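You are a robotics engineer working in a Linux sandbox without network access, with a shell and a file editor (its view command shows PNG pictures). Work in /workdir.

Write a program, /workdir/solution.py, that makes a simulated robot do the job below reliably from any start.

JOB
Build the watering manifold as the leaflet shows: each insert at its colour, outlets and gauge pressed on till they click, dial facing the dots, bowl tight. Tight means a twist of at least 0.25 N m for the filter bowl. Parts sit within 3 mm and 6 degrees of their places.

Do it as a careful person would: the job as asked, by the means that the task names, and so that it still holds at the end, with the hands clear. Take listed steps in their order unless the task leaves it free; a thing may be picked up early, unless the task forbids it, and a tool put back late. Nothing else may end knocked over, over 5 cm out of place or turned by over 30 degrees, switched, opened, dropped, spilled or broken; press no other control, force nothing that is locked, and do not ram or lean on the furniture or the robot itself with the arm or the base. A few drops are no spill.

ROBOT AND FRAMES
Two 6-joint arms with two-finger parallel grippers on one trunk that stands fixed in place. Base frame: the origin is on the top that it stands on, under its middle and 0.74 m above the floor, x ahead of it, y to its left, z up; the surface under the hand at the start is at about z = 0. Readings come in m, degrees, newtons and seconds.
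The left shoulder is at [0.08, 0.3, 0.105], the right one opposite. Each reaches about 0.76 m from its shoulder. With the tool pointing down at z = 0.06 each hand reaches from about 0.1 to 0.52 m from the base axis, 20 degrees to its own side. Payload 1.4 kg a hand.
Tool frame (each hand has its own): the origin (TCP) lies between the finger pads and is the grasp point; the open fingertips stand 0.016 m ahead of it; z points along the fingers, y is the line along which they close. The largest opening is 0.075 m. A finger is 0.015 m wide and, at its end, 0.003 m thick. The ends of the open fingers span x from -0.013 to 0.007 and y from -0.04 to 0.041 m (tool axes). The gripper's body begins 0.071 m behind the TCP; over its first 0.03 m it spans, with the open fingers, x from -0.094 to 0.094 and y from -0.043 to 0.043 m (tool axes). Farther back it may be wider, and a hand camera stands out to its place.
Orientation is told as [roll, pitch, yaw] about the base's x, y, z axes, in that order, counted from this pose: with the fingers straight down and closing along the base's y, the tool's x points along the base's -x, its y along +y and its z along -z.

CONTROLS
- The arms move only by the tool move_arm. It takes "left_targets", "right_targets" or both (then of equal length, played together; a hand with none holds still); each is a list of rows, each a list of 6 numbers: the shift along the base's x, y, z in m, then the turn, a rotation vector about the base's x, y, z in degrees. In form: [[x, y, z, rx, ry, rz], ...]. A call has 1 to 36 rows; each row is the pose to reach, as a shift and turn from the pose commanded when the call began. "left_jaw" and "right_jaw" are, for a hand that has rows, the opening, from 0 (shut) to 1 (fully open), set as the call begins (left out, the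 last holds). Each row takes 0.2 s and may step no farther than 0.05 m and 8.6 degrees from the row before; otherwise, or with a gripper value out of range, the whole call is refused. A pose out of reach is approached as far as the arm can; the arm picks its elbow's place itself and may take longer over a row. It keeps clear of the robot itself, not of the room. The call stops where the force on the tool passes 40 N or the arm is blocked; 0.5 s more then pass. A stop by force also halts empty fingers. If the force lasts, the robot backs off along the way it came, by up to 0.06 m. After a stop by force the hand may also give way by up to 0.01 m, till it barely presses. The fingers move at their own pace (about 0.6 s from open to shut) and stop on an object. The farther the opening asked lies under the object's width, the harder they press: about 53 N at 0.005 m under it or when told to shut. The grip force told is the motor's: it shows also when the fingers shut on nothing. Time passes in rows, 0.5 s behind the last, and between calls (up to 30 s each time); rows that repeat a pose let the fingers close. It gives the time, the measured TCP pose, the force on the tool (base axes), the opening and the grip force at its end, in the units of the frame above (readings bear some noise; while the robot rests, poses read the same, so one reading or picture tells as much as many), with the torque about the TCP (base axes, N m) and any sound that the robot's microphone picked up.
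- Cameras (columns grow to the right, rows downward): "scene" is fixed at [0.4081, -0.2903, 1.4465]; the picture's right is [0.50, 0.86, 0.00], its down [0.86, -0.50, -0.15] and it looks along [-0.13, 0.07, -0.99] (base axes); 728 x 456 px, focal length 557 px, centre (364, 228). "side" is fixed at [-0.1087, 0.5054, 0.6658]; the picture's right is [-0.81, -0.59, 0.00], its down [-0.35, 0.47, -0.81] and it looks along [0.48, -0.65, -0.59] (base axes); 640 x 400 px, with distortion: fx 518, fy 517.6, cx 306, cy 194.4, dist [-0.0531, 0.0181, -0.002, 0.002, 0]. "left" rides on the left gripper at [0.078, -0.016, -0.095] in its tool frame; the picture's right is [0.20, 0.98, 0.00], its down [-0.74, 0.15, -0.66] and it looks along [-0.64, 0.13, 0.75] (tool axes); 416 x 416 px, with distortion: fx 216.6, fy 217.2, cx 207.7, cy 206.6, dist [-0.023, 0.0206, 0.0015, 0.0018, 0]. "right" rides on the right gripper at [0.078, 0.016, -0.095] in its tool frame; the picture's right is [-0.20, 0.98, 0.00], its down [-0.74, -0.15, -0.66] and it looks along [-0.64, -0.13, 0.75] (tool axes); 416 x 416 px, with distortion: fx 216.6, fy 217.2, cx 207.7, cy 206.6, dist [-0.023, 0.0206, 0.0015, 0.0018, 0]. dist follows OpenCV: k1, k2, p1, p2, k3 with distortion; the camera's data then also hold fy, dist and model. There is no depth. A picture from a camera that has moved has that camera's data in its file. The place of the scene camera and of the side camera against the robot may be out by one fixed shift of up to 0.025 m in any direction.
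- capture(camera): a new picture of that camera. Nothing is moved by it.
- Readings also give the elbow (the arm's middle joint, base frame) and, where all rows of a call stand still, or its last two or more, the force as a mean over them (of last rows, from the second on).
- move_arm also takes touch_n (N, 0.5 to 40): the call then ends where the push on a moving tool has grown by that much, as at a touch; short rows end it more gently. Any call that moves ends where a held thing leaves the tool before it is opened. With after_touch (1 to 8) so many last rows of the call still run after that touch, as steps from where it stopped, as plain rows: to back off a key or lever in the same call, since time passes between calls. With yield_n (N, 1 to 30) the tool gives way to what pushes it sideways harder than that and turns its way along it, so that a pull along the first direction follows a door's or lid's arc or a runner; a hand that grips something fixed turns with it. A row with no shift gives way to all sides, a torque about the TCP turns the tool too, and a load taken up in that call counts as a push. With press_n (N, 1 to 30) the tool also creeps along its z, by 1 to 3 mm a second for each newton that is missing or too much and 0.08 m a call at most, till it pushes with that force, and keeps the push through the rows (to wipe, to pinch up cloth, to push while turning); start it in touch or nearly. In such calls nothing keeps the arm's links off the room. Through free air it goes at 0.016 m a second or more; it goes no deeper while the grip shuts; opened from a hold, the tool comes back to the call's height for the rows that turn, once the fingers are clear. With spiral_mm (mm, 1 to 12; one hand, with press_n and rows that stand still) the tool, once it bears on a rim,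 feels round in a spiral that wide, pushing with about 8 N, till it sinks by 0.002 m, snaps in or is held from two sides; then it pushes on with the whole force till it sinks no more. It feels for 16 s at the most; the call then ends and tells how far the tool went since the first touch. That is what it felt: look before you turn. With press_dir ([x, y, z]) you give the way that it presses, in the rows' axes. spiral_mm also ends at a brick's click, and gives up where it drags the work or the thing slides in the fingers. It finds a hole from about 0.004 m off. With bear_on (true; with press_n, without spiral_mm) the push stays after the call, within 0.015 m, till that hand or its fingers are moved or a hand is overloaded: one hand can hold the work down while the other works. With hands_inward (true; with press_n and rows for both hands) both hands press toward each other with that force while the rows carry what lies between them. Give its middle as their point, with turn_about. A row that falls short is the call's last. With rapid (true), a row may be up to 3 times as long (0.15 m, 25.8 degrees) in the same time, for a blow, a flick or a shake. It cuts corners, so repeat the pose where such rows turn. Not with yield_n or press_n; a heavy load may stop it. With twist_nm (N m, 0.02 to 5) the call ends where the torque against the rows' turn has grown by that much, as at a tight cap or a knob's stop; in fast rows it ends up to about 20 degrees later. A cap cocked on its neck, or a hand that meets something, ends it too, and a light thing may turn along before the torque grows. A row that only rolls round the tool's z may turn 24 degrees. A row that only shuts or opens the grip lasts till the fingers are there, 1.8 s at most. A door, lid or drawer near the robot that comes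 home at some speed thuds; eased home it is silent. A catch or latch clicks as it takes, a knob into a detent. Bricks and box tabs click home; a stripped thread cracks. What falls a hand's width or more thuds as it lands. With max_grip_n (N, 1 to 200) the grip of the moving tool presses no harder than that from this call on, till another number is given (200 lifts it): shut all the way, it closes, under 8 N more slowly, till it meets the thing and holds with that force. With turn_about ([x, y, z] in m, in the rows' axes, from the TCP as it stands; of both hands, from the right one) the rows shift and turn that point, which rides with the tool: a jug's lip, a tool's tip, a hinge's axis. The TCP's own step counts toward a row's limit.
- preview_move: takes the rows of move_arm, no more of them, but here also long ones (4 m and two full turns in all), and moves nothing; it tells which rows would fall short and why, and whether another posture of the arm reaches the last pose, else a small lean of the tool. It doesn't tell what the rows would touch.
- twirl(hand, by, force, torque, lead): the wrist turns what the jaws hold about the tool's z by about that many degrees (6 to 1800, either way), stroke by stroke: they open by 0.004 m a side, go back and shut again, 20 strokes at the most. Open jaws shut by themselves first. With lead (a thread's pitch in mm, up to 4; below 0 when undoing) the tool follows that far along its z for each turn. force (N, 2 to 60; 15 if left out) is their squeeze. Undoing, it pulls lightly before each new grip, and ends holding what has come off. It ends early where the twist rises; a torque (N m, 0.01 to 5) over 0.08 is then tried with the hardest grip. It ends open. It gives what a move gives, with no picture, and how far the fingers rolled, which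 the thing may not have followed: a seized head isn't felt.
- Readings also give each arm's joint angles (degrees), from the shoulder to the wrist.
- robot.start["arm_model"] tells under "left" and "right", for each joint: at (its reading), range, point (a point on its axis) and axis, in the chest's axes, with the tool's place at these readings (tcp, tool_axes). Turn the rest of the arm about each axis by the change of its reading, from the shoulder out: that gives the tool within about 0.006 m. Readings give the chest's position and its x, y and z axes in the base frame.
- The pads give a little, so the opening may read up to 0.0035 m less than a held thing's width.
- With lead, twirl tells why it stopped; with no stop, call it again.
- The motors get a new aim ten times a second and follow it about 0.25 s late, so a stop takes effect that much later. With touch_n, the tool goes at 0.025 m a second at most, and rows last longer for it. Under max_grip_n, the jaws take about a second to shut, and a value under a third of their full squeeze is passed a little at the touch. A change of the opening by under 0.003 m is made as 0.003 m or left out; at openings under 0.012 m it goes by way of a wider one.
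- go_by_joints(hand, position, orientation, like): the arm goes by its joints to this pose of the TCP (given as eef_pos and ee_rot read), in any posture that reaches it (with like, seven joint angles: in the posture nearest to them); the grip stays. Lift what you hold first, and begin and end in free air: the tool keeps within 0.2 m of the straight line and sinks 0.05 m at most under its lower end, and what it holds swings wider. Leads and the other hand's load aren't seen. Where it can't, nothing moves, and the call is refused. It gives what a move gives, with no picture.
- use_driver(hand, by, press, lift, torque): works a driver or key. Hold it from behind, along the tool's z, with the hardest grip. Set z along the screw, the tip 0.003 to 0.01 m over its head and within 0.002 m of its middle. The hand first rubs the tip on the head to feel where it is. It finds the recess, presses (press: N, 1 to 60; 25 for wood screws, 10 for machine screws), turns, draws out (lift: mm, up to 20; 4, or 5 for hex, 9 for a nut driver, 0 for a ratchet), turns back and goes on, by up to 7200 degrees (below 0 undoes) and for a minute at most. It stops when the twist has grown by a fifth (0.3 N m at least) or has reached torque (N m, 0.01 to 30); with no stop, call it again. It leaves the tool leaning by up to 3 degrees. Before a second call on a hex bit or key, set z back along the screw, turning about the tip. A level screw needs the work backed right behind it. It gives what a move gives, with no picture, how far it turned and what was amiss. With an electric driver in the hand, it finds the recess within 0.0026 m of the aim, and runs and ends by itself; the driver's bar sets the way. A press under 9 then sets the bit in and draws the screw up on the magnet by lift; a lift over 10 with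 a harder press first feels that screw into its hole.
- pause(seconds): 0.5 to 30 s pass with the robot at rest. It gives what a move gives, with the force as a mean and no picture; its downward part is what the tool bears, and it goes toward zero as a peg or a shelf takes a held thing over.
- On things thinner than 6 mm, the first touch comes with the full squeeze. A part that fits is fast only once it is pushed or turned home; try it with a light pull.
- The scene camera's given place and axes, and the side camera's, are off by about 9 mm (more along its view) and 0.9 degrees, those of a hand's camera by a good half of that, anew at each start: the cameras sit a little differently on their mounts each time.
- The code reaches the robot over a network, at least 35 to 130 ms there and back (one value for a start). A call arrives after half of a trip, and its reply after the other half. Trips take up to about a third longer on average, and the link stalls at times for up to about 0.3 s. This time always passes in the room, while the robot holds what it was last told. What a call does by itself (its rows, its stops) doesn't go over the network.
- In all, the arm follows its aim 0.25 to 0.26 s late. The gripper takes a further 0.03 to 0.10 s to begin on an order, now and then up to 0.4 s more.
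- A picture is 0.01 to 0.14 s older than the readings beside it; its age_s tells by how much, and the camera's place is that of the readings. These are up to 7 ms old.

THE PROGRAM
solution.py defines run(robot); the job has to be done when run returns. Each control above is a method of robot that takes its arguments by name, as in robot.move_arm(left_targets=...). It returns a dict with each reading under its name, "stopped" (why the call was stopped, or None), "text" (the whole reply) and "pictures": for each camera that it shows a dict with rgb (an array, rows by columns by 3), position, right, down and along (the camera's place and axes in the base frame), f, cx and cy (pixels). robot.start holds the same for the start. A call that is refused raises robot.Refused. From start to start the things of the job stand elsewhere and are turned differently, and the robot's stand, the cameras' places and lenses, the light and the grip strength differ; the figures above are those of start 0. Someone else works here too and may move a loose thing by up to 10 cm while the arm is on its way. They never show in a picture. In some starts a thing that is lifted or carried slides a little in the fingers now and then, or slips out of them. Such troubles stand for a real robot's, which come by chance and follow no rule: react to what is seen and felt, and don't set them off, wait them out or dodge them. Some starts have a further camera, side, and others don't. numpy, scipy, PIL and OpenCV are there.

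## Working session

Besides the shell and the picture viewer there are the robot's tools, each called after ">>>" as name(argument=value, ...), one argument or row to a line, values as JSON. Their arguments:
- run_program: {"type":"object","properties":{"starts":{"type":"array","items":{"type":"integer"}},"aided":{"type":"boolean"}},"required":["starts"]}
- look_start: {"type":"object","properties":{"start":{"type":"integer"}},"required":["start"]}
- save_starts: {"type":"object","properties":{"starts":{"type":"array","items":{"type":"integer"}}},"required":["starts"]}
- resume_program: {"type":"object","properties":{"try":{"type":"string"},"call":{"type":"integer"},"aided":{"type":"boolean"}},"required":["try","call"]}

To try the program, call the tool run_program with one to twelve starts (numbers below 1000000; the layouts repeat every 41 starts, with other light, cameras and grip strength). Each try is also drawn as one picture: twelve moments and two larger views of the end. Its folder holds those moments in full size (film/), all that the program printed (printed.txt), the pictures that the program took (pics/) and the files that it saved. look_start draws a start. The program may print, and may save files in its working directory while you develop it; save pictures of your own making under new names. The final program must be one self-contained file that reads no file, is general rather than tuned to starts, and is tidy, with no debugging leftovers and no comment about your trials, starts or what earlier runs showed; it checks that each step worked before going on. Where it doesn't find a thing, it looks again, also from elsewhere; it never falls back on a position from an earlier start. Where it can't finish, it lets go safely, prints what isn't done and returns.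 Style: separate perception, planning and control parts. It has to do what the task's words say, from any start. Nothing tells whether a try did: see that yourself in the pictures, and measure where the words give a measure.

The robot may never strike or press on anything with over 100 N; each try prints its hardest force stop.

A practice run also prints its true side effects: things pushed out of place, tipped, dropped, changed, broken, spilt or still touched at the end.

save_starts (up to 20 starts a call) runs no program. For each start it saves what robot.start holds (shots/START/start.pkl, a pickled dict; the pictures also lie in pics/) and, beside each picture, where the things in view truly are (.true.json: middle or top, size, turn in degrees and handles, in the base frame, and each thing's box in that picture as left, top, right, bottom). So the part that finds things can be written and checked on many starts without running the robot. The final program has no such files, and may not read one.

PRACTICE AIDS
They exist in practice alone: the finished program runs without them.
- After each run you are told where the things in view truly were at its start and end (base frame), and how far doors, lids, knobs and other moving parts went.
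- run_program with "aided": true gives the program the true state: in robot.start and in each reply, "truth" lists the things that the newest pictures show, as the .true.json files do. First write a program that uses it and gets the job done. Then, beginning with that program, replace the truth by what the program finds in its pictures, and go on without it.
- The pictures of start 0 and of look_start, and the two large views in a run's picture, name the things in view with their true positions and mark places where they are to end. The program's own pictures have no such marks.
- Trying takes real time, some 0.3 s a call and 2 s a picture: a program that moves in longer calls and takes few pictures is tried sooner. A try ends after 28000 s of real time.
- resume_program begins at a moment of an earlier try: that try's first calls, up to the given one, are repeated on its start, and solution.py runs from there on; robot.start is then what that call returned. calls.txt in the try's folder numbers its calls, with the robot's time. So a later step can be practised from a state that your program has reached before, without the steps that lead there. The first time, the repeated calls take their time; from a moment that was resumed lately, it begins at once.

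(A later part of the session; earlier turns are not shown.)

```bash
cd /workdir; ls; wc -l src/*.py *.py
```

```text
__pycache__
ba.py
ba0.pkl
ba1.pkl
ba2.pkl
ba2.py
ba3.py
boards.pkl
build.py
cal.pkl
close.pkl
d2.py
dev.py
fing.pkl
fing.py
fing2.pkl
fing2.py
kin.py
km.py
lab.pkl
m.py
materials.txt
mont.py
pics
play.py
runs
shots
sol.py
solution.py
src
start0
t1.py
t10.py
t11.py
t12.py
t13.py
t2.py
t3.py
t4.py
t5.py
t6.py
t7.py
t8.py
t9.py
tab.py
train.py
v
worlds.pkl
x0.py
x1.py
x2.py
x3.py
x4.py
x5.py
x6.py
x7.py
x8.py
xlib.py
   166 src/a_geometry.py
   214 src/b_models.py
   832 src/c_perception.py
   420 src/d_planning.py
   156 src/e_control.py
   382 src/f_job.py
   103 ba.py
    15 ba2.py
    23 ba3.py
    14 build.py
    65 d2.py
    31 dev.py
    24 fing.py
    53 fing2.py
    41 kin.py
    52 km.py
     8 m.py
    14 mont.py
    17 play.py
  2188 sol.py
    61 solution.py
    10 t1.py
    21 t10.py
    14 t11.py
    20 t12.py
    37 t13.py
    19 t2.py
    21 t3.py
    17 t4.py
    10 t5.py
    20 t6.py
    39 t7.py
    21 t8.py
    15 t9.py
    18 tab.py
    20 train.py
    39 x0.py
    27 x1.py
    23 x2.py
     7 x3.py
    14 x4.py
    27 x5.py
    24 x6.py
     8 x7.py
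    19 x8.py
    35 xlib.py
  5404 total
```

```bash
cd /workdir; cat src/a_geometry.py src/b_models.py
```

```text
"""Builds the watering manifold as its leaflet shows.

The order is the leaflet's: inserts, outlets, seal ring, filter screen, bowl, gauge.
The file has these parts: geometry, models, perception, planning, control and the job.
Lengths are in mm and angles in degrees; a pose is a 4 x 4 matrix. The world frame is the
robot's base frame with the bench top at z = 0.
"""
import functools
import itertools
from dataclasses import dataclass, field

import cv2
import numpy as np
from scipy.optimize import least_squares, linear_sum_assignment
from scipy.spatial.transform import Rotation

cv2.setNumThreads(1)

# ======================================================================================
# Geometry
# ======================================================================================

UP = np.array([0.0, 0.0, 1.0])
RAD = np.pi / 180


def shift(x=0.0, y=0.0, z=0.0):
    pose = np.eye(4)
    pose[:3, 3] = x, y, z
    return pose


def turn(axis, angle):
    """Pose turned about the x (0), y (1) or z (2) axis."""
    i, j = (axis + 1) % 3, (axis + 2) % 3
    pose = np.eye(4)
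    pose[i, i] = pose[j, j] = np.cos(angle * RAD)
    pose[j, i] = np.sin(angle * RAD)
    pose[i, j] = -pose[j, i]
    return pose


def flat(x, y, yaw, z=0.0):
    return shift(x, y, z) @ turn(2, yaw)


def inverse(pose):
    out = np.eye(4)
    out[:3, :3] = pose[:3, :3].T
    out[:3, 3] = -out[:3, :3] @ pose[:3, 3]
    return out


def place(pose, points):
    return np.asarray(points, float) @ pose[:3, :3].T + pose[:3, 3]


def nudged(pose, step, about=None):
    """The pose after a shift and a rotation vector in world axes, turning about a point."""
    about = pose[:3, 3] if about is None else about
    rotation = cv2.Rodrigues(np.asarray(step[3:], float) * RAD)[0]
    out = np.eye(4)
    out[:3, :3] = rotation @ pose[:3, :3]
    out[:3, 3] = rotation @ (pose[:3, 3] - about) + about + step[:3]
    return out


def gap(start, end, local=(0, 0, 0)):
    """Shift of a point that rides with the pose, and rotation vector, from start to end."""
    rotation = Rotation.from_matrix(end[:3, :3] @ start[:3, :3].T).as_rotvec(degrees=True)
    return np.r_[place(end, local) - place(start, local), rotation]


def length(vector):
    return np.linalg.norm(vector, axis=-1)


def unit(vector):
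    return vector / (length(vector)[..., None] + 1e-12)


def heading(vector):
    return np.arctan2(vector[1], vector[0]) / RAD


def lean(pose):
    """Angle between the pose's z axis and the vertical."""
    return np.arccos(np.clip(pose[2, 2], -1, 1)) / RAD


def wrap(angle):
    return (angle + 180) % 360 - 180


def circle(radius, z=0.0, count=32, x=0.0, y=0.0):
    angles = (np.arange(count) + 0.5) * 2 * np.pi / count
    return np.c_[x + radius * np.cos(angles), y + radius * np.sin(angles), np.full(count, float(z))]


def corners(low, high):
    return np.array(list(itertools.product(*zip(low, high))), float)


def along(points, spacing):
    """Points spread evenly along a polyline, and the line's direction at each."""
    points = np.asarray(points, float)
    spots, directions = [], []
        count = max(1, round(length(b - a) / spacing))
        spots.append(a + np.outer((np.arange(count) + 0.5) / count, b - a))
        directions.append(np.tile(unit(b - a), (count, 1)))
    return np.vstack(spots), np.vstack(directions)


# ----- The arm. Joints: swing, three pitches, side bend, roll about the tool's z. -----

DOWN = np.diag([-1.0, 1.0, -1.0, 1.0])
ARM_BASE = {"left": np.array([60.0, 300.0, 105.0]), "right": np.array([60.0, -300.0, 105.0])}
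JOINT_AXIS = (2, 1, 1, 1, 0, 2)
JOINT_AT = ((0, 0, 0), (20, 0, 0), (0, 0, 264), (-60, 0, 245), (0, 0, 74), (0, 0, 0))
TCP_AT = np.array([44.0, 0.0, 166.3])
JOINT_LOW = np.array([-148.0, -88, 2, -88, -88, -118])
JOINT_HIGH = np.array([148.0, 118, 175, 88, 88, 118])


def hand_pose(point, yaw, pitch=0.0):
    """Fingers down, turned by yaw; a positive pitch raises the hand's camera."""
    return flat(point[0], point[1], yaw, point[2]) @ DOWN @ turn(1, pitch)


def link_poses(side, joints):
    """Poses of the six links and, last, of the tool."""
    pose, poses = shift(*ARM_BASE[side]), []
    for axis, at, angle in zip(JOINT_AXIS, JOINT_AT, joints):
        step = turn(axis, angle)
        step[:3, 3] = at
        pose = pose @ step
        poses.append(pose)
    return poses + [pose @ shift(*TCP_AT)]


def forward(side, joints):
    return link_poses(side, joints)[-1]


def solve_joints(side, tool):
    """Joint angles for one tool pose or a stack of them, with the elbow up; NaN where it is too far."""
    wrist = tool[..., :3, 3] - tool[..., :3, :3] @ TCP_AT - ARM_BASE[side]
    swing = np.arctan2(wrist[..., 1], wrist[..., 0])
    across = np.cos(swing)[..., None] * tool[..., 1, :3] - np.sin(swing)[..., None] * tool[..., 0, :3]
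    outward = np.cos(swing) * tool[..., 0, 2] + np.sin(swing) * tool[..., 1, 2]
    pitch = np.arctan2(outward, tool[..., 2, 2]) % (2 * np.pi)
    bend, roll = -np.arcsin(np.clip(across[..., 2], -1, 1)), np.arctan2(across[..., 0], across[..., 1])
    upper, fore, hand = JOINT_AT[2][2], length(JOINT_AT[3]), JOINT_AT[4][2]
    out = length(wrist[..., :2]) - JOINT_AT[1][0] - hand * np.sin(pitch)
    high = wrist[..., 2] - hand * np.cos(pitch)
    cosine = (out ** 2 + high ** 2 - upper ** 2 - fore ** 2) / (2 * upper * fore)
    fold = np.arccos(np.where(np.abs(cosine) <= 1, cosine, np.nan))
    shoulder = np.arctan2(out, high) - np.arctan2(fore * np.sin(fold), upper + fore * cosine)
    elbow = fold + np.arctan2(-JOINT_AT[3][0], JOINT_AT[3][2])
    return np.stack([swing, shoulder, elbow, pitch - shoulder - elbow, bend, roll], -1) / RAD


def joint_margin(joints):
    """Degrees left to the nearest joint's end; negative where there is no such posture."""
    return np.nan_to_num(np.minimum(joints - JOINT_LOW, JOINT_HIGH - joints).min(-1), nan=-90)


# ======================================================================================
# Models: what the things look like and how much room they take
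# ======================================================================================

@dataclass
class Piece:
    """A convex piece of one material. A face has a normal and shows only from that side."""
    material: str
    points: np.ndarray
    level: float
    normal: np.ndarray = None


@dataclass
class Solid:
    """A box, or an upright cylinder, for keeping clear of."""
    pose: np.ndarray
    half: np.ndarray
    is_round: bool = False


class Room:
    """The solids that an arm has to keep clear of."""

    def __init__(self, solids):
        poses = np.array([solid.pose for solid in solids])
        self.axes, self.centres = poses[:, :3, :3], poses[:, :3, 3]
        self.half = np.array([solid.half for solid in solids], float)
        self.is_round = np.array([solid.is_round for solid in solids])
        self.extent = (np.abs(self.axes) @ self.half[..., None])[..., 0]

    def gaps(self, points, margins=0.0, enough=25.0):
        """The least gap between the points and each solid that is near them."""
        low, high = ((points.T - margins).min(1) - enough, (points.T + margins).max(1) + enough)
        near = ((self.centres + self.extent > low) & (self.centres - self.extent < high)).all(1)
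        local = np.abs((points - self.centres[near, None]) @ self.axes[near])
        is_round = self.is_round[near]
        local[is_round, :, 0] = np.hypot(local[is_round, :, 0], local[is_round, :, 1])
        local[is_round, :, 1] = -1e3
        beyond = local - self.half[near, None]
        distance = length(np.maximum(beyond, 0)) + np.minimum(beyond.max(2), 0)
        return np.r_[(distance - margins).min(1), enough]


@dataclass
class Shape:
    """Pieces stacked along z, with the foot at z = 0."""
    pieces: list = field(default_factory=list)
    solids: list = field(default_factory=list)

    def drum(self, material, radius, low, high, bevel=0.0, x=0.0):
        rings = [(radius, low + bevel), (radius, high - bevel)]
        rings += [(radius - bevel, low), (radius - bevel, high)] if bevel else []
        points = np.vstack([circle(r, z, x=x) for r, z in rings])
        self.pieces.append(Piece(material, points, (low + high) / 2))
        half = np.array([radius, radius, (high - low) / 2])
        self.solids.append(Solid(shift(x, 0, (low + high) / 2), half, True))
        return self

    def block(self, material, low, high):
        low, high = np.array(low, float), np.array(high, float)
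        self.pieces.append(Piece(material, corners(low, high), (low[2] + high[2]) / 2))
        self.solids.append(Solid(shift(*(low + high) / 2), (high - low) / 2))
        return self

    def face(self, material, points, normal=UP):
        """Paints a flat patch on the piece that was added last."""
        self.pieces.append(Piece(material, points, self.pieces[-1].level, np.array(normal, float)))
        return self

    def points(self):
        return np.vstack([piece.points for piece in self.pieces])

    def middle(self):
        return (self.points.min(0) + self.points.max(0)) / 2


# ----- The manifold. Its frame lies on the bench under the middle port; x runs from the
# filter head along the ports, and the dots are on the -y side. -----

COLOURS = ("blue", "yellow", "red", "white", "green")
PORT_X = (-100.0, -50.0, 0.0, 50.0, 100.0)
GAUGE_X, HEAD_X = -155.0, -220.2
BOARD_LOW, BOARD_HIGH = (-299.7, -61.7, 0.0), (148.8, 44.6, 12.0)
DOT_Y, DOT_RADIUS = -33.85, 8.93
BODY_HALF, BODY_TOP, HEAD_RADIUS = 18.56, 42.0, 29.6
PORT_TOP, GAUGE_PORT_TOP, NECK_TOP = 55.0, 57.0, 59.5


def board_shape():
    top = BOARD_HIGH[2]
    shape = Shape().block("wood", BOARD_LOW, BOARD_HIGH)
    for colour, x in zip(COLOURS, PORT_X):
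        shape.face(colour, circle(DOT_RADIUS, top, x=x, y=DOT_Y))
    shape.block("dark", (-254, -BODY_HALF, top), (120, BODY_HALF, BODY_TOP))
    shape.drum("dark", HEAD_RADIUS, top, BODY_TOP, x=HEAD_X)
    shape.block("brass", (-282, -10, 16), (-254, 10, 37))
    shape.drum("dark", 18.5, BODY_TOP, NECK_TOP, x=HEAD_X)
    shape.drum("brass", 11, BODY_TOP, GAUGE_PORT_TOP, x=GAUGE_X)
    for x in PORT_X:
        shape.drum("dark", 10.5, BODY_TOP, PORT_TOP, x=x)
    return shape


def insert_shape(colour):
    return Shape().drum(colour, 5.2, 0, 12, 0.7).drum(colour, 8.5, 12, 28, 0.7)


def gauge_shape():
    """The dial faces -y."""
    shape = Shape().drum("brass", 4.8, 0, 13.3, 0.8).block("brass", (-7, -7, 13.3), (7, 7, 24))
    dial = shift(z=45) @ turn(0, 90)
    case = Shape().drum("steel", 22, -10, 10, 1.7)
    shape.pieces.append(Piece("steel", place(dial, case.points), 45))
    shape.solids.append(Solid(dial, case.solids[0].half, True))
    return shape.face("white", place(dial, circle(19.8, 10.4)), (0, -1, 0))


def leaflet_shape():
    """A sheet that leans back from its lower edge, which runs along x."""
    sheet = turn(0, LEAFLET_SLOPE)
    points = place(sheet, corners((-LEAFLET_HALF, 0, 0), (LEAFLET_HALF, LEAFLET_TALL, 0)))
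    solid = Solid(sheet @ shift(0, LEAFLET_TALL / 2, -40), np.array([LEAFLET_HALF, LEAFLET_TALL / 2, 40]))
    return Shape([Piece("white", points, 0)], [solid])


def case_shape():
    shape = Shape().block("paint", (-172, -77, 0), (172, 77, 115))
    shape.solids.append(Solid(shift(z=130), np.array([60.0, 10, 15])))
    return shape


LEAFLET_HALF, LEAFLET_TALL, LEAFLET_SLOPE = 210.0, 300.0, 60.0
BOARD = board_shape()
SHAPES = {
    "board": BOARD,
    **{colour: insert_shape(colour) for colour in COLOURS},
    "outlet": Shape().drum("glass", 14.5, 0, 34).drum("dark", 15, 34, 37.5, 0.5)
                     .drum("dark", 3.6, 37.5, 53, 1),
    "ring": Shape().drum("red", 28, 0, 6).face("hollow", circle(20, 6)),
    "screen": Shape().drum("orange", 12, 0, 21).drum("mesh", 11.7, 21, 50).drum("orange", 12, 50, 70),
    "bowl": Shape().drum("blue", 25.5, 0, 18.5).drum("blue", 24.5, 18.5, 69.5).drum("blue", 23, 64, 77, 2.8),
    "gauge": gauge_shape(),
    "rest": Shape().drum("wood", 23, 0, 8).face("wood", circle(16, 11)),
    "strip": Shape().block("wood", (-110, -20, 0), (110, 20, 18)),
    "holder": Shape().block("wood", (-25, -25, 0), (25, 25, 22)),
    "case": case_shape(),
    "leaflet": leaflet_shape(),
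    "hose": Shape().drum("dark", 107, 0, 63).face("hollow", circle(80, 32)),
}

STRIP_HOLES, STRIP_FLOOR, HOLDER_FLOOR, RING_REST = (-84, -42, 0, 42, 84), 6.0, 9.0, 8.0
MAST = np.linspace((0, 0, 0), (-125, 0, 640), 9)
WORK_AREA = np.array([(-620.0, -340), (520, 440)])      # in the board's frame; walls may stand past its high ends
LARGE = ("leaflet", "case", "hose")
PARTS = {**dict.fromkeys(COLOURS, 1), "outlet": 5, "ring": 1, "screen": 1, "bowl": 1, "gauge": 1}


@dataclass(eq=False)
class Thing:
    kind: str
    pose: np.ndarray
    sunk: bool = False          # its stem is in a hole
    mounted: bool = False
    grain: float = 1.0          # size of a pixel on it when it was last seen

    @property
    def shape(self):
        """What can be seen of it."""
        return Shape(SHAPES[self.kind].pieces[1:], SHAPES[self.kind].solids) if self.sunk else SHAPES[self.kind]

    @property
    def middle(self):
        return place(self.pose, SHAPES[self.kind].middle)

    @property
    def points(self):
        return place(self.pose, SHAPES[self.kind].points)

    @property
    def solids(self):
        return [Solid(self.pose @ solid.pose, solid.half, solid.is_round) for solid in self.shape.solids]


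def lying(kind, x, y, yaw, z=0.0, flip=False):
    """A part on its side, with its middle over (x, y) and its top end toward yaw; a gauge dial up, or flipped."""
    shape = SHAPES[kind]
    rise = shape.points[:, 1].max()
    return flat(x, y, yaw, z + rise) @ turn(1, 90) @ turn(2, 90 if flip else -90) @ shift(z=-shape.middle[2])


# ----- A finger, in the tool frame; its thickness counts outward from the pad. -----

FINGER_TIP, FINGER_FRONT = 16.0, 5.0
FINGER_Z = np.array([16, 14, 10, 0, -10, -20, -30, -40, -47, -62])
FINGER_THICK = np.array([2.6, 3.0, 3.7, 5.49, 7.21, 11.22, 15.44, 19.62, 22.5, 23.0])
FINGER_BACK = np.array([-4.0, -6.4, -11.1, -21.88, -30.59, -39.42, -48.21, -57.0, -75.0, -94.0])
FULL_OPENING = 75.0


def pad_recess(z):
    return -0.54 + 0.06 * (FINGER_TIP - z)


def finger_points(sign, opening, rows):
    """Corners of the stretch of one finger between the given rows of its profile."""
    z, back, thick = FINGER_Z[rows], FINGER_BACK[rows], FINGER_THICK[rows]
    points = np.vstack([np.c_[x + 0 * z, y, z] for x in (FINGER_FRONT, back) for y in (pad_recess(z), thick)])
    points[:, 1] = sign * (points[:, 1] + opening / 2)
    return points
```

```bash
cd /workdir; sed -n 1,430p src/c_perception.py
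```

```text
# ======================================================================================
# Perception
# ======================================================================================

# A colour is told by log(R/G), log(B/G) and log brightness, each against the bench top.
# For each material: its share of a picture, then mean, spread and correlations (12, 13, 23).
MATERIALS = {
#MAT
}
COLOUR_LOW, COLOUR_STEP, COLOUR_CELLS = np.array([-1.2, -1.7, -2.2]), np.array([0.025, 0.025, 0.1]), (128, 128, 36)


def evidence_tables():
    """For each material and colour cell: the log odds that a pixel shows that material."""
    cells = np.stack(np.meshgrid(*map(np.arange, COLOUR_CELLS), indexing="ij"), -1).reshape(-1, 3)
    colours = (COLOUR_LOW + (cells + 0.5) * COLOUR_STEP).astype(np.float32)
    density, anything = {}, 1e-3
    for name, (share, mean, spread, (ab, ac, bc)) in MATERIALS.items():
        root = np.linalg.cholesky(np.array([[1, ab, ac], [ab, 1, bc], [ac, bc, 1]]) * np.outer(spread, spread))
        squared = (((colours - mean) @ np.linalg.inv(root).T) ** 2).sum(1)
        density[name] = (0.07 / np.linalg.det(root) * (1 + squared / 8) ** -5.5).astype(np.float32)
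        anything = anything + share * density[name]
    return {name: np.clip(np.log(value / anything + 1e-9), -3, 3).astype(np.float32)
            for name, value in density.items()}


EVIDENCE = evidence_tables()


def told_camera(picture):
    """The camera's pose as the robot tells it."""
    pose = shift(*np.array(picture["position"]) * 1000)
    u, _, v = np.linalg.svd(np.array([picture["right"], picture["down"], picture["along"]]).T)
    pose[:3, :3] = u @ v
    return pose


def sample(image, pixels, border=None):
    pixels = np.asarray(pixels, np.float32)
    grid = pixels if pixels.ndim == 3 else pixels[None]
    mode = cv2.BORDER_REPLICATE if border is None else cv2.BORDER_CONSTANT
    values = cv2.remap(image, grid[..., 0], grid[..., 1], cv2.INTER_LINEAR, borderMode=mode, borderValue=border or 0)
    return values if pixels.ndim == 3 else values[0]


def fill_hull(image, pixels, value):
    hull = cv2.convexHull(np.round(np.clip(pixels, -3000, 3000) * 16).astype(np.int32))
    cv2.fillConvexPoly(image, hull, value, shift=4)


class View:
    """An undistorted picture, its camera's pose, and a mask of the pixels that are in the open."""

    def __init__(self, picture, pose):
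        self.focal = np.array([picture["f"], picture.get("fy", picture["f"])])
        self.centre = np.array([picture["cx"], picture["cy"]])
        self.rgb = np.asarray(picture["rgb"], np.float32)
        self.size = self.rgb.shape[1::-1]
        if np.any(picture.get("dist", 0)):
            lens = np.array([[self.focal[0], 0, self.centre[0]], [0, self.focal[1], self.centre[1]], [0, 0, 1]])
            maps = cv2.initUndistortRectifyMap(lens, np.array(picture["dist"], float), None, lens,
                                               self.size, cv2.CV_32FC1)
            self.rgb = np.maximum(cv2.remap(self.rgb, *maps, cv2.INTER_CUBIC, borderMode=cv2.BORDER_REPLICATE), 0)
        self.pose = pose
        self.open = np.ones(self.rgb.shape[:2], np.float32)
        self.cells = None

    @property
    def eye(self):
        return self.pose[:3, 3]

    def project(self, points):
        local = (np.asarray(points) - self.eye) @ self.pose[:3, :3]
        return local[..., :2] / np.maximum(local[..., 2:], 5) * self.focal + self.centre

    def on_plane(self, pixels, z):
        pixels = np.asarray(pixels, float)
        rays = np.c_[(pixels - self.centre) / self.focal, np.ones(len(pixels))] @ self.pose[:3, :3].T
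        return self.eye + rays * ((z - self.eye[2]) / np.minimum(rays[:, 2], -0.02))[:, None]

    def in_front(self, points):
        return (np.atleast_2d(points) - self.eye) @ self.pose[:3, 2] > 20

    def sees(self, points):
        return (sample(self.open, self.project(np.atleast_2d(points)), 0) > 0.99) & self.in_front(points)

    def hide(self, points, margin=2):
        """Marks the outline of a convex thing as not in the open."""
        pixels = self.project(points)
        fill_hull(self.open, (pixels[:, None] + circle(margin, count=8)[:, :2]).reshape(-1, 2), 0)

    def colours(self):
        """Colour features, with the most common greenish colour of the picture as the bench's."""
        logs = np.log(cv2.GaussianBlur(self.rgb, (0, 0), 0.6) + 12)
        features = np.dstack([logs[..., 0] - logs[..., 1], logs[..., 2] - logs[..., 1], logs.mean(2)])
        rows, columns = np.nonzero(self.open[::4, ::4])
        ground = self.on_plane(np.c_[columns, rows] * 4, 0)
        some = features[::4, ::4][rows, columns]
        greenish = (some[:, 0] > -0.35) & (some[:, 0] < 0.06) & (some[:, 0] + some[:, 1] < -0.08) & (some[:, 2] > 4.2)
        on_bench = greenish & (length((ground[:, :2] - (330, -200)) / (270, 500)) < 1)
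        some = some[on_bench if on_bench.sum() > 100 else greenish if greenish.any() else slice(None)]
        bench = np.median(some, axis=0)
        for reach in (0.12, 0.08):
            near = length((some - bench) / (1, 1, 5)) < reach
            bench = np.median(some[near], axis=0) if near.any() else bench
        return features - bench

    def evidence(self, material):
        if self.cells is None:
            cells = np.clip((self.colours() - COLOUR_LOW) / COLOUR_STEP, 0, np.subtract(COLOUR_CELLS, 1))
            self.cells = np.ravel_multi_index(cells.astype(int).transpose(2, 0, 1), COLOUR_CELLS)
        return EVIDENCE[material][self.cells]

    def bare(self):
        return np.maximum(self.evidence("bench"), self.evidence("shadow")) > -0.7


def visible_pieces(shape, pose, eye):
    """The pieces that face the eye, the farthest first."""
    eye = place(inverse(pose), eye)
    pieces = [p for p in shape.pieces if p.normal is None or (eye - p.points[0]) @ p.normal > 0]
    return sorted(pieces, key=lambda piece: -abs(piece.level - eye[2]))


# ----- Coarse search: slide a drawing of the thing over the colour evidence. -----

def match(view, shape, poses, reach, cell, ranked=True):
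    """Slides each pose along the bench by up to reach; gives (score, pose) pairs, if ranked the best first.

    The picture and the drawing are both cast onto a level plane through the thing. The score
    is the evidence summed over the drawing, in mm2, less the like colour just around it.
    """
    middle = place(poses[0], shape.middle)

    def cast(points):
        rays = points - view.eye
        return (view.eye + rays * ((middle[2] - view.eye[2]) / np.minimum(rays[:, 2:], -8)) - middle)[:, :2] / cell

    half = int(min(max(np.abs(cast(place(pose, shape.points))).max() for pose in poses), 150)) + 4
    slide = int(np.ceil(reach / cell))
    steps = np.arange(-half - slide, half + slide + 1) * cell
    pixels = view.project(middle + np.dstack([*np.meshgrid(steps, steps), np.zeros((len(steps),) * 2)]))
    materials = sorted({piece.material for piece in shape.pieces} & set(MATERIALS))
    layers = [sample(view.evidence(material) * view.open, pixels, 0) for material in materials]
    alike = np.maximum(np.max(layers, axis=0), 0)
    results = []
    for pose in poses:
        drawing = np.zeros((2 * half + 1,) * 2, np.uint8)
        for piece in visible_pieces(shape, pose, view.eye):
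            label = materials.index(piece.material) + 1 if piece.material in materials else 255
            fill_hull(drawing, cast(place(pose, piece.points)) + half, label)
        body = (drawing > 0).astype(np.uint8)
        rim = cv2.dilate(body, np.ones((7, 7), np.uint8)) - cv2.dilate(body, np.ones((3, 3), np.uint8))
        score = -0.7 * cv2.matchTemplate(alike, rim.astype(np.float32), cv2.TM_CCORR)
        for label, layer in enumerate(layers, 1):
            score += cv2.matchTemplate(layer, (drawing == label).astype(np.float32), cv2.TM_CCORR)
        _, best, _, (column, row) = cv2.minMaxLoc(score)
        results.append((best * cell ** 2, shift((column - slide) * cell, (row - slide) * cell) @ pose))
    return sorted(results, key=lambda result: -result[0]) if ranked else results


def agreement(view, shape, pose):
    """Mean evidence over the thing's drawing (-3 to 3), and the share of it that is in the open."""
    drawing, pieces = draw(view, shape, pose)
    total = count = 0.0
    for label, piece in enumerate(pieces, 1):
        if piece.material in MATERIALS:
            weights = view.open[drawing == label]
            total += view.evidence(piece.material)[drawing == label] @ weights
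            count += weights.sum()
    whole = cv2.contourArea(cv2.convexHull(view.project(place(pose, shape.points)).astype(np.float32)))
    return total / max(count, 1), view.open[drawing > 0].sum() / max(whole, 1)


def stands_out(view, shape, pose):
    """Whether bare bench, or what is known already, shows around the thing."""
    body = (draw(view, shape, pose)[0] > 0).astype(np.uint8)
    around = cv2.dilate(body, np.ones((13, 13), np.uint8)) > cv2.dilate(body, np.ones((5, 5), np.uint8))
    return (view.bare()[around] | (view.open[around] == 0)).mean() > 0.55


def draw(view, shape, pose):
    pieces = visible_pieces(shape, pose, view.eye)
    drawing = np.zeros(view.open.shape, np.uint8)
    for label, piece in enumerate(pieces, 1):
        fill_hull(drawing, view.project(place(pose, piece.points)), label)
    return drawing, pieces


# ----- Fine fit: pull a model's edges onto the picture's edges. -----

@dataclass
class Edges:
    """Points of a model, the picture's normal at each, and how far off the picture's edge lies."""
    points: np.ndarray
    normals: np.ndarray
    offsets: np.ndarray
    weights: np.ndarray


def scan_lines(view, points, normals, reach):
    steps = np.arange(-reach - 1.5, reach + 1.6, 0.5)
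    return steps[2:-2], view.project(points)[:, None] + steps[:, None] * normals[:, None]


def strongest(points, normals, steps, strength, reach, gate=1.0):
    """Picks the strongest step near the middle of each scan line, to a fraction of a pixel."""
    rows = np.arange(len(points))
    peaks = (strength[:, 1:-1] >= strength[:, :-2]) & (strength[:, 1:-1] >= strength[:, 2:])
    merit = (strength * gate * np.exp(-0.5 * (steps / reach) ** 2))[:, 1:-1] * peaks
    best = merit.argmax(1) + 1
    before, peak, after = (strength[rows, best + k] for k in (-1, 0, 1))
    offsets = steps[best] + 0.25 * np.clip((before - after) / np.minimum(before - 2 * peak + after, -1e-6), -2, 2)
    return Edges(points, normals, offsets, np.clip((merit[rows, best - 1] - 6) / 30, 0, 1))


def marked_edges(view, points, tangents, outward, contrast, reach):
    """Finds edges whose change of colour, going outward, is known."""
    pixels = view.project(points)
    normals = unit((view.project(points + 0.1 * tangents) - pixels)[:, ::-1] * (1, -1))
    across = ((view.project(points + outward) - pixels) * normals).sum(1)
    normals *= np.sign(across)[:, None]
    steps, lines = scan_lines(view, points, normals, reach)
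    signal = (sample(view.rgb, lines) * unit(contrast)[:, None]).sum(2)
    edges = strongest(points, normals, steps, signal[:, 4:] - signal[:, :-4], reach)
    edges.weights *= (sample(view.open, pixels, 0) > 0.99) & (np.abs(across) > 0.3)
    return edges


def shape_edges(view, shape, pose, reach):
    """Finds the outlines between the thing's materials and around it."""
    drawing, pieces = draw(view, shape, pose)
    names = np.array([""] + [piece.material for piece in pieces])
    limit = np.subtract(view.size, 1)
    found = []
    for piece in (p for p in pieces if p.material in MATERIALS or p.material == "hollow"):
        world = place(pose, piece.points)
        pixels = view.project(world)
        loop = cv2.convexHull(pixels.astype(np.float32), returnPoints=False)[:, 0]
        loop = np.r_[loop, loop[0]]
        run = np.r_[0, np.cumsum(length(np.diff(pixels[loop], axis=0)))]
        if not 6 < run[-1] < 3000:
            continue
        spots = np.arange(0.7, run[-1], max(2.0, run[-1] / 120))
        points = np.stack([np.interp(spots, run, world[loop, k]) for k in range(3)], 1)
        index = np.searchsorted(run, spots)
        normals = unit(pixels[loop[index]] - pixels[loop[index - 1]])[:, ::-1] * (1, -1)
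        pixels = view.project(points)
        inner, outer = (names[drawing[tuple(np.clip(np.round(pixels + side * normals), 0, limit).astype(int).T[::-1])]]
                        for side in (-1.2, 2.0))
        keep = (inner == piece.material) & (outer != piece.material)
        keep &= sample(view.open, pixels + 2 * normals, 0) * sample(view.open, pixels - 2 * normals, 0) > 0.99
        material = piece.material
        if material == "hollow":
            material, normals = shape.pieces[0].material, -normals
        if keep.any():
            steps, lines = scan_lines(view, points[keep], normals[keep], reach + 0.5)
            colours, evidence = sample(view.rgb, lines), sample(view.evidence(material), lines)
            inward = np.pad(evidence, ((0, 0), (2, 2)), "edge")
            gate = np.clip((inward[:, :-8] - inward[:, 8:]) / 2, 0, 1)
            found.append(strongest(points[keep], normals[keep], steps,
                                   length(colours[:, 4:] - colours[:, :-4]), reach, gate))
    if not found:
        return Edges(np.zeros((0, 3)), np.zeros((0, 2)), np.zeros(0), np.zeros(0))
    return Edges(*(np.concatenate([getattr(e, name) for e in found]) for name in Edges.__annotations__))


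def spread(shifts, turns, axes=np.eye(4)):
    """Information matrix of a pose that is known within these deviations along the given axes."""
    both = np.kron(np.eye(2), axes[:3, :3])
    return both @ np.diag(1.0 / np.r_[np.broadcast_to(shifts, 3), np.broadcast_to(turns, 3)] ** 2) @ both.T


@dataclass
class Fit:
    pose: np.ndarray
    support: float
    share: float
    information: np.ndarray


def fit_pose(views, find_edges, pose, prior, pivot, reaches=(3, 2.5, 2, 2), expected=None):
    """Robust least squares on the edges that find_edges(view, pose, reach) gives.

    The prior is the information about the expected pose, at the pivot (in the thing's frame).
    The support is the number of edge points that lie on the model at the end; share is their share.
    """
    expected = pose if expected is None else expected
    for reach in reaches:
        about = place(pose, pivot)
        rows, offsets, weights = [], [], []
        for view in views:
            edges = find_edges(view, pose, reach)
            local = (edges.points - view.eye) @ view.pose[:3, :3]
            scaled = edges.normals * view.focal / local[:, 2:]
            push = np.c_[scaled, -(scaled * local[:, :2]).sum(1) / local[:, 2]] @ view.pose[:3, :3].T
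            rows.append(np.c_[push, np.cross(edges.points - about, push) * RAD])
            offsets.append(edges.offsets)
            weights.append(edges.weights)
        rows, offsets, weights = np.vstack(rows), np.concatenate(offsets), np.concatenate(weights)
        step, pull = np.zeros(6), prior @ gap(pose, expected, pivot)
        for width in (reach / 2, reach / 3, reach / 4, reach / 4):
            robust = weights / (1 + ((offsets - rows @ step) / width) ** 2) / EDGE_NOISE ** 2
            information = rows.T @ (rows * robust[:, None])
            step = np.linalg.solve(information + prior, rows.T @ (robust * offsets) + pull)
        pose = nudged(pose, step, about)
    support = float(((np.abs(offsets - rows @ step) < 0.8) & (weights > 0.1)).sum())
    return Fit(pose, support, support / max(len(offsets), 1), information)


EDGE_NOISE = 0.8


def fit_shape(views, shape, pose, prior, **options):
    return fit_pose(views, lambda view, now, reach: shape_edges(view, shape, now, reach),
                    pose, prior, shape.middle, **options)


# ----- The board as the landmark for all cameras. -----

def board_marks():
    """Edge points with outward direction, colour change and the range of facing that shows them."""
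    dots = ((50, 90, 170), (215, 175, 40), (200, 50, 50), (215, 205, 195), (60, 135, 60))
    wood, top, marks = np.array([190, 135, 85]), BOARD_HIGH[2], []

    def add(points, outward, contrast, facing=(-1, 1)):
        marks.append(np.c_[points, np.broadcast_to(outward, points.shape),
                           np.tile(np.r_[contrast, facing], (len(points), 1))])

    def add_circle(x, y, z, radius, count, *more):
        add(circle(radius, z, count, x, y), circle(1, 0, count), *more)

    for x, dot in zip(PORT_X, dots):
        add_circle(x, DOT_Y, top, DOT_RADIUS, 24, wood - dot)
        add_circle(x, 0, 54.47, 5.77, 16, (1, 1, 1))
    add_circle(GAUGE_X, 0, 56.65, 5.24, 16, (1, 1, 0))
    add_circle(GAUGE_X, 0, 56.65, 10.79, 24, (-1, -0.8, 0.5), (-1, 0))
    add_circle(HEAD_X, 0, 59.23, 13.3, 32, (1, 1, 1), (0, 1))
    foot = circle(HEAD_RADIUS, top, 48, HEAD_X)
    foot = foot[np.abs(foot[:, 1]) > 23]
    add(foot, unit(foot - (HEAD_X, 0, top)), (1, 0.5, 0), (0.1, 1))
    (x0, y0, _), (x1, y1, _) = BOARD_LOW, BOARD_HIGH
    for a, b, outward in (((x0, y0), (x1, y0), (0, -1, 0)), ((x0, y1), (x1, y1), (0, 1, 0)),
                          ((x0, y0), (x0, y1), (-1, 0, 0)), ((x1, y0), (x1, y1), (1, 0, 0))):
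        add(along([(*a, top), (*b, top)], 7)[0], outward, (-1, 1, 0.3), (-1, 0.02))
        add(along([(*a, 0), (*b, 0)], 14)[0], outward, (-1, 1, 0.3), (0.1, 1))
    for side in (-1, 1):
        add(along([(-185, side * BODY_HALF, top), (115, side * BODY_HALF, top)], 7)[0],
            (0, side, 0), (1, 0.5, 0), (0.1, 1))
    return np.vstack(marks)


BOARD_MARKS = board_marks()


def board_edges(view, pose, reach):
    points, outward, contrast, facing = np.split(BOARD_MARKS, (3, 6, 9), axis=1)
    eye = place(inverse(pose), view.eye)
    sight = unit(eye - points)
    turned = (outward * sight).sum(1)
    shown = (turned > facing[:, 0]) & (turned < facing[:, 1])
    for z in (18, 26, 34, BODY_TOP, PORT_TOP):
        x, y, _ = (points + sight * ((z - points[:, 2]) / sight[:, 2])[:, None]).T
        behind = (np.abs(y) < (BODY_HALF + 1.5 if z <= BODY_TOP else 12)) & (x > -285) & (x < 122)
        behind |= np.hypot(x - HEAD_X, y) < (HEAD_RADIUS + 2 if z <= BODY_TOP else 20)
        shown &= ~behind | (points[:, 2] > 20) | (facing[:, 0] > 0) & (points[:, 2] > 5)
    world = place(pose, points)
    shown &= view.sees(world)
    shown[0] |= not shown.any()
    outward = outward[shown] @ pose[:3, :3].T
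    return marked_edges(view, world[shown], np.cross(pose[:3, 2], outward), outward, contrast[shown], reach)


def align_to_board(view, board, pivot, prior, reaches=(6, 4, 3, 2, 2), start=None):
    """Corrects the view's pose so that the board, which stands at its known pose, fits the picture."""
    fit = fit_pose([view], board_edges, board if start is None else start, prior,
                   place(inverse(board), pivot), reaches, board)
    fit.pose = board @ inverse(fit.pose) @ view.pose
    return fit


# ----- The fingers, which tell where a hand's camera sits on its mount. -----

def hide_gripper(view, tool, opening, margin=2):
    for sign in (-1, 1):
        for rows in (slice(0, 5), slice(4, 8), slice(7, None)):
            view.hide(place(tool, finger_points(sign, opening, rows)), margin)
    view.hide(place(tool, corners((-94, -65, -110), (8, 65, -56))), margin + 2)


def finger_marks(opening):
    """Edge points of both fingers in the tool frame, with tangent and outward direction."""
    marks = []
    for sign in (-1, 1):
        z = FINGER_Z[1:-1]
        outer = np.c_[FINGER_FRONT + 0 * z, FINGER_THICK[1:-1], z]
        inner = np.c_[FINGER_BACK[1:7], pad_recess(z[:6]), z[:6]]
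        tip = [(FINGER_FRONT, 0.6, FINGER_TIP), (FINGER_FRONT, 1.6, FINGER_TIP)]
        for line, outward, spacing in ((outer, (0, 1, 0), 2), (inner, (0, -1, 0), 3), (tip, (0, 0, 1), 0.25)):
            points, tangents = along((np.array(line) + (0, opening / 2, 0)) * (1, sign, 1), spacing)
            marks.append(np.c_[points, tangents, np.tile(np.multiply(outward, (1, sign, 1)), (len(points), 1))])
    return np.split(np.vstack(marks), 3, axis=1)


def find_camera_mount(pictures, nominal, opening):
    """The camera's pose in the tool frame, from pictures of the open fingers; None if unclear."""
    view = View({**pictures[0], "rgb": np.mean([p["rgb"] for p in pictures], axis=0)}, nominal)
    points, tangents, outward = finger_marks(opening)
    brightness = cv2.GaussianBlur(np.log(view.rgb.mean(2) + 20), (0, 0), 1)
    random, best = np.random.default_rng(0), np.zeros(3)
    for scatter in (6, 3, 1.5, 0.7):
        shifts = best + (random.normal(size=(600, 3)) * scatter * (0.7, 0.7, 1.4)) @ nominal[:3, :3].T
        shifts[0] = best
        pixels = view.project(points + shifts[:, None])
        aside = 2 * unit(view.project(points + 0.1 * outward + shifts[:, None]) - pixels)
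        steps = np.clip(sample(brightness, pixels + aside) - sample(brightness, pixels - aside), -0.2, 0.4)
        best = shifts[steps.sum(1).argmax()]

    def edges(seen, tool, reach):
        return marked_edges(seen, place(tool, points), tangents, outward, np.ones_like(points), reach)

    fit = fit_pose([view], edges, shift(*best), spread((3.5, 3.5, 6), 0.35, nominal), nominal[:3, 3],
                   (4, 3, 2, 2), np.eye(4))
    return inverse(fit.pose) @ nominal if fit.support > 0.7 * len(points) else None


def find_board(view):
    """The board's pose from an overview, in which it may stand anywhere on the bench."""
```

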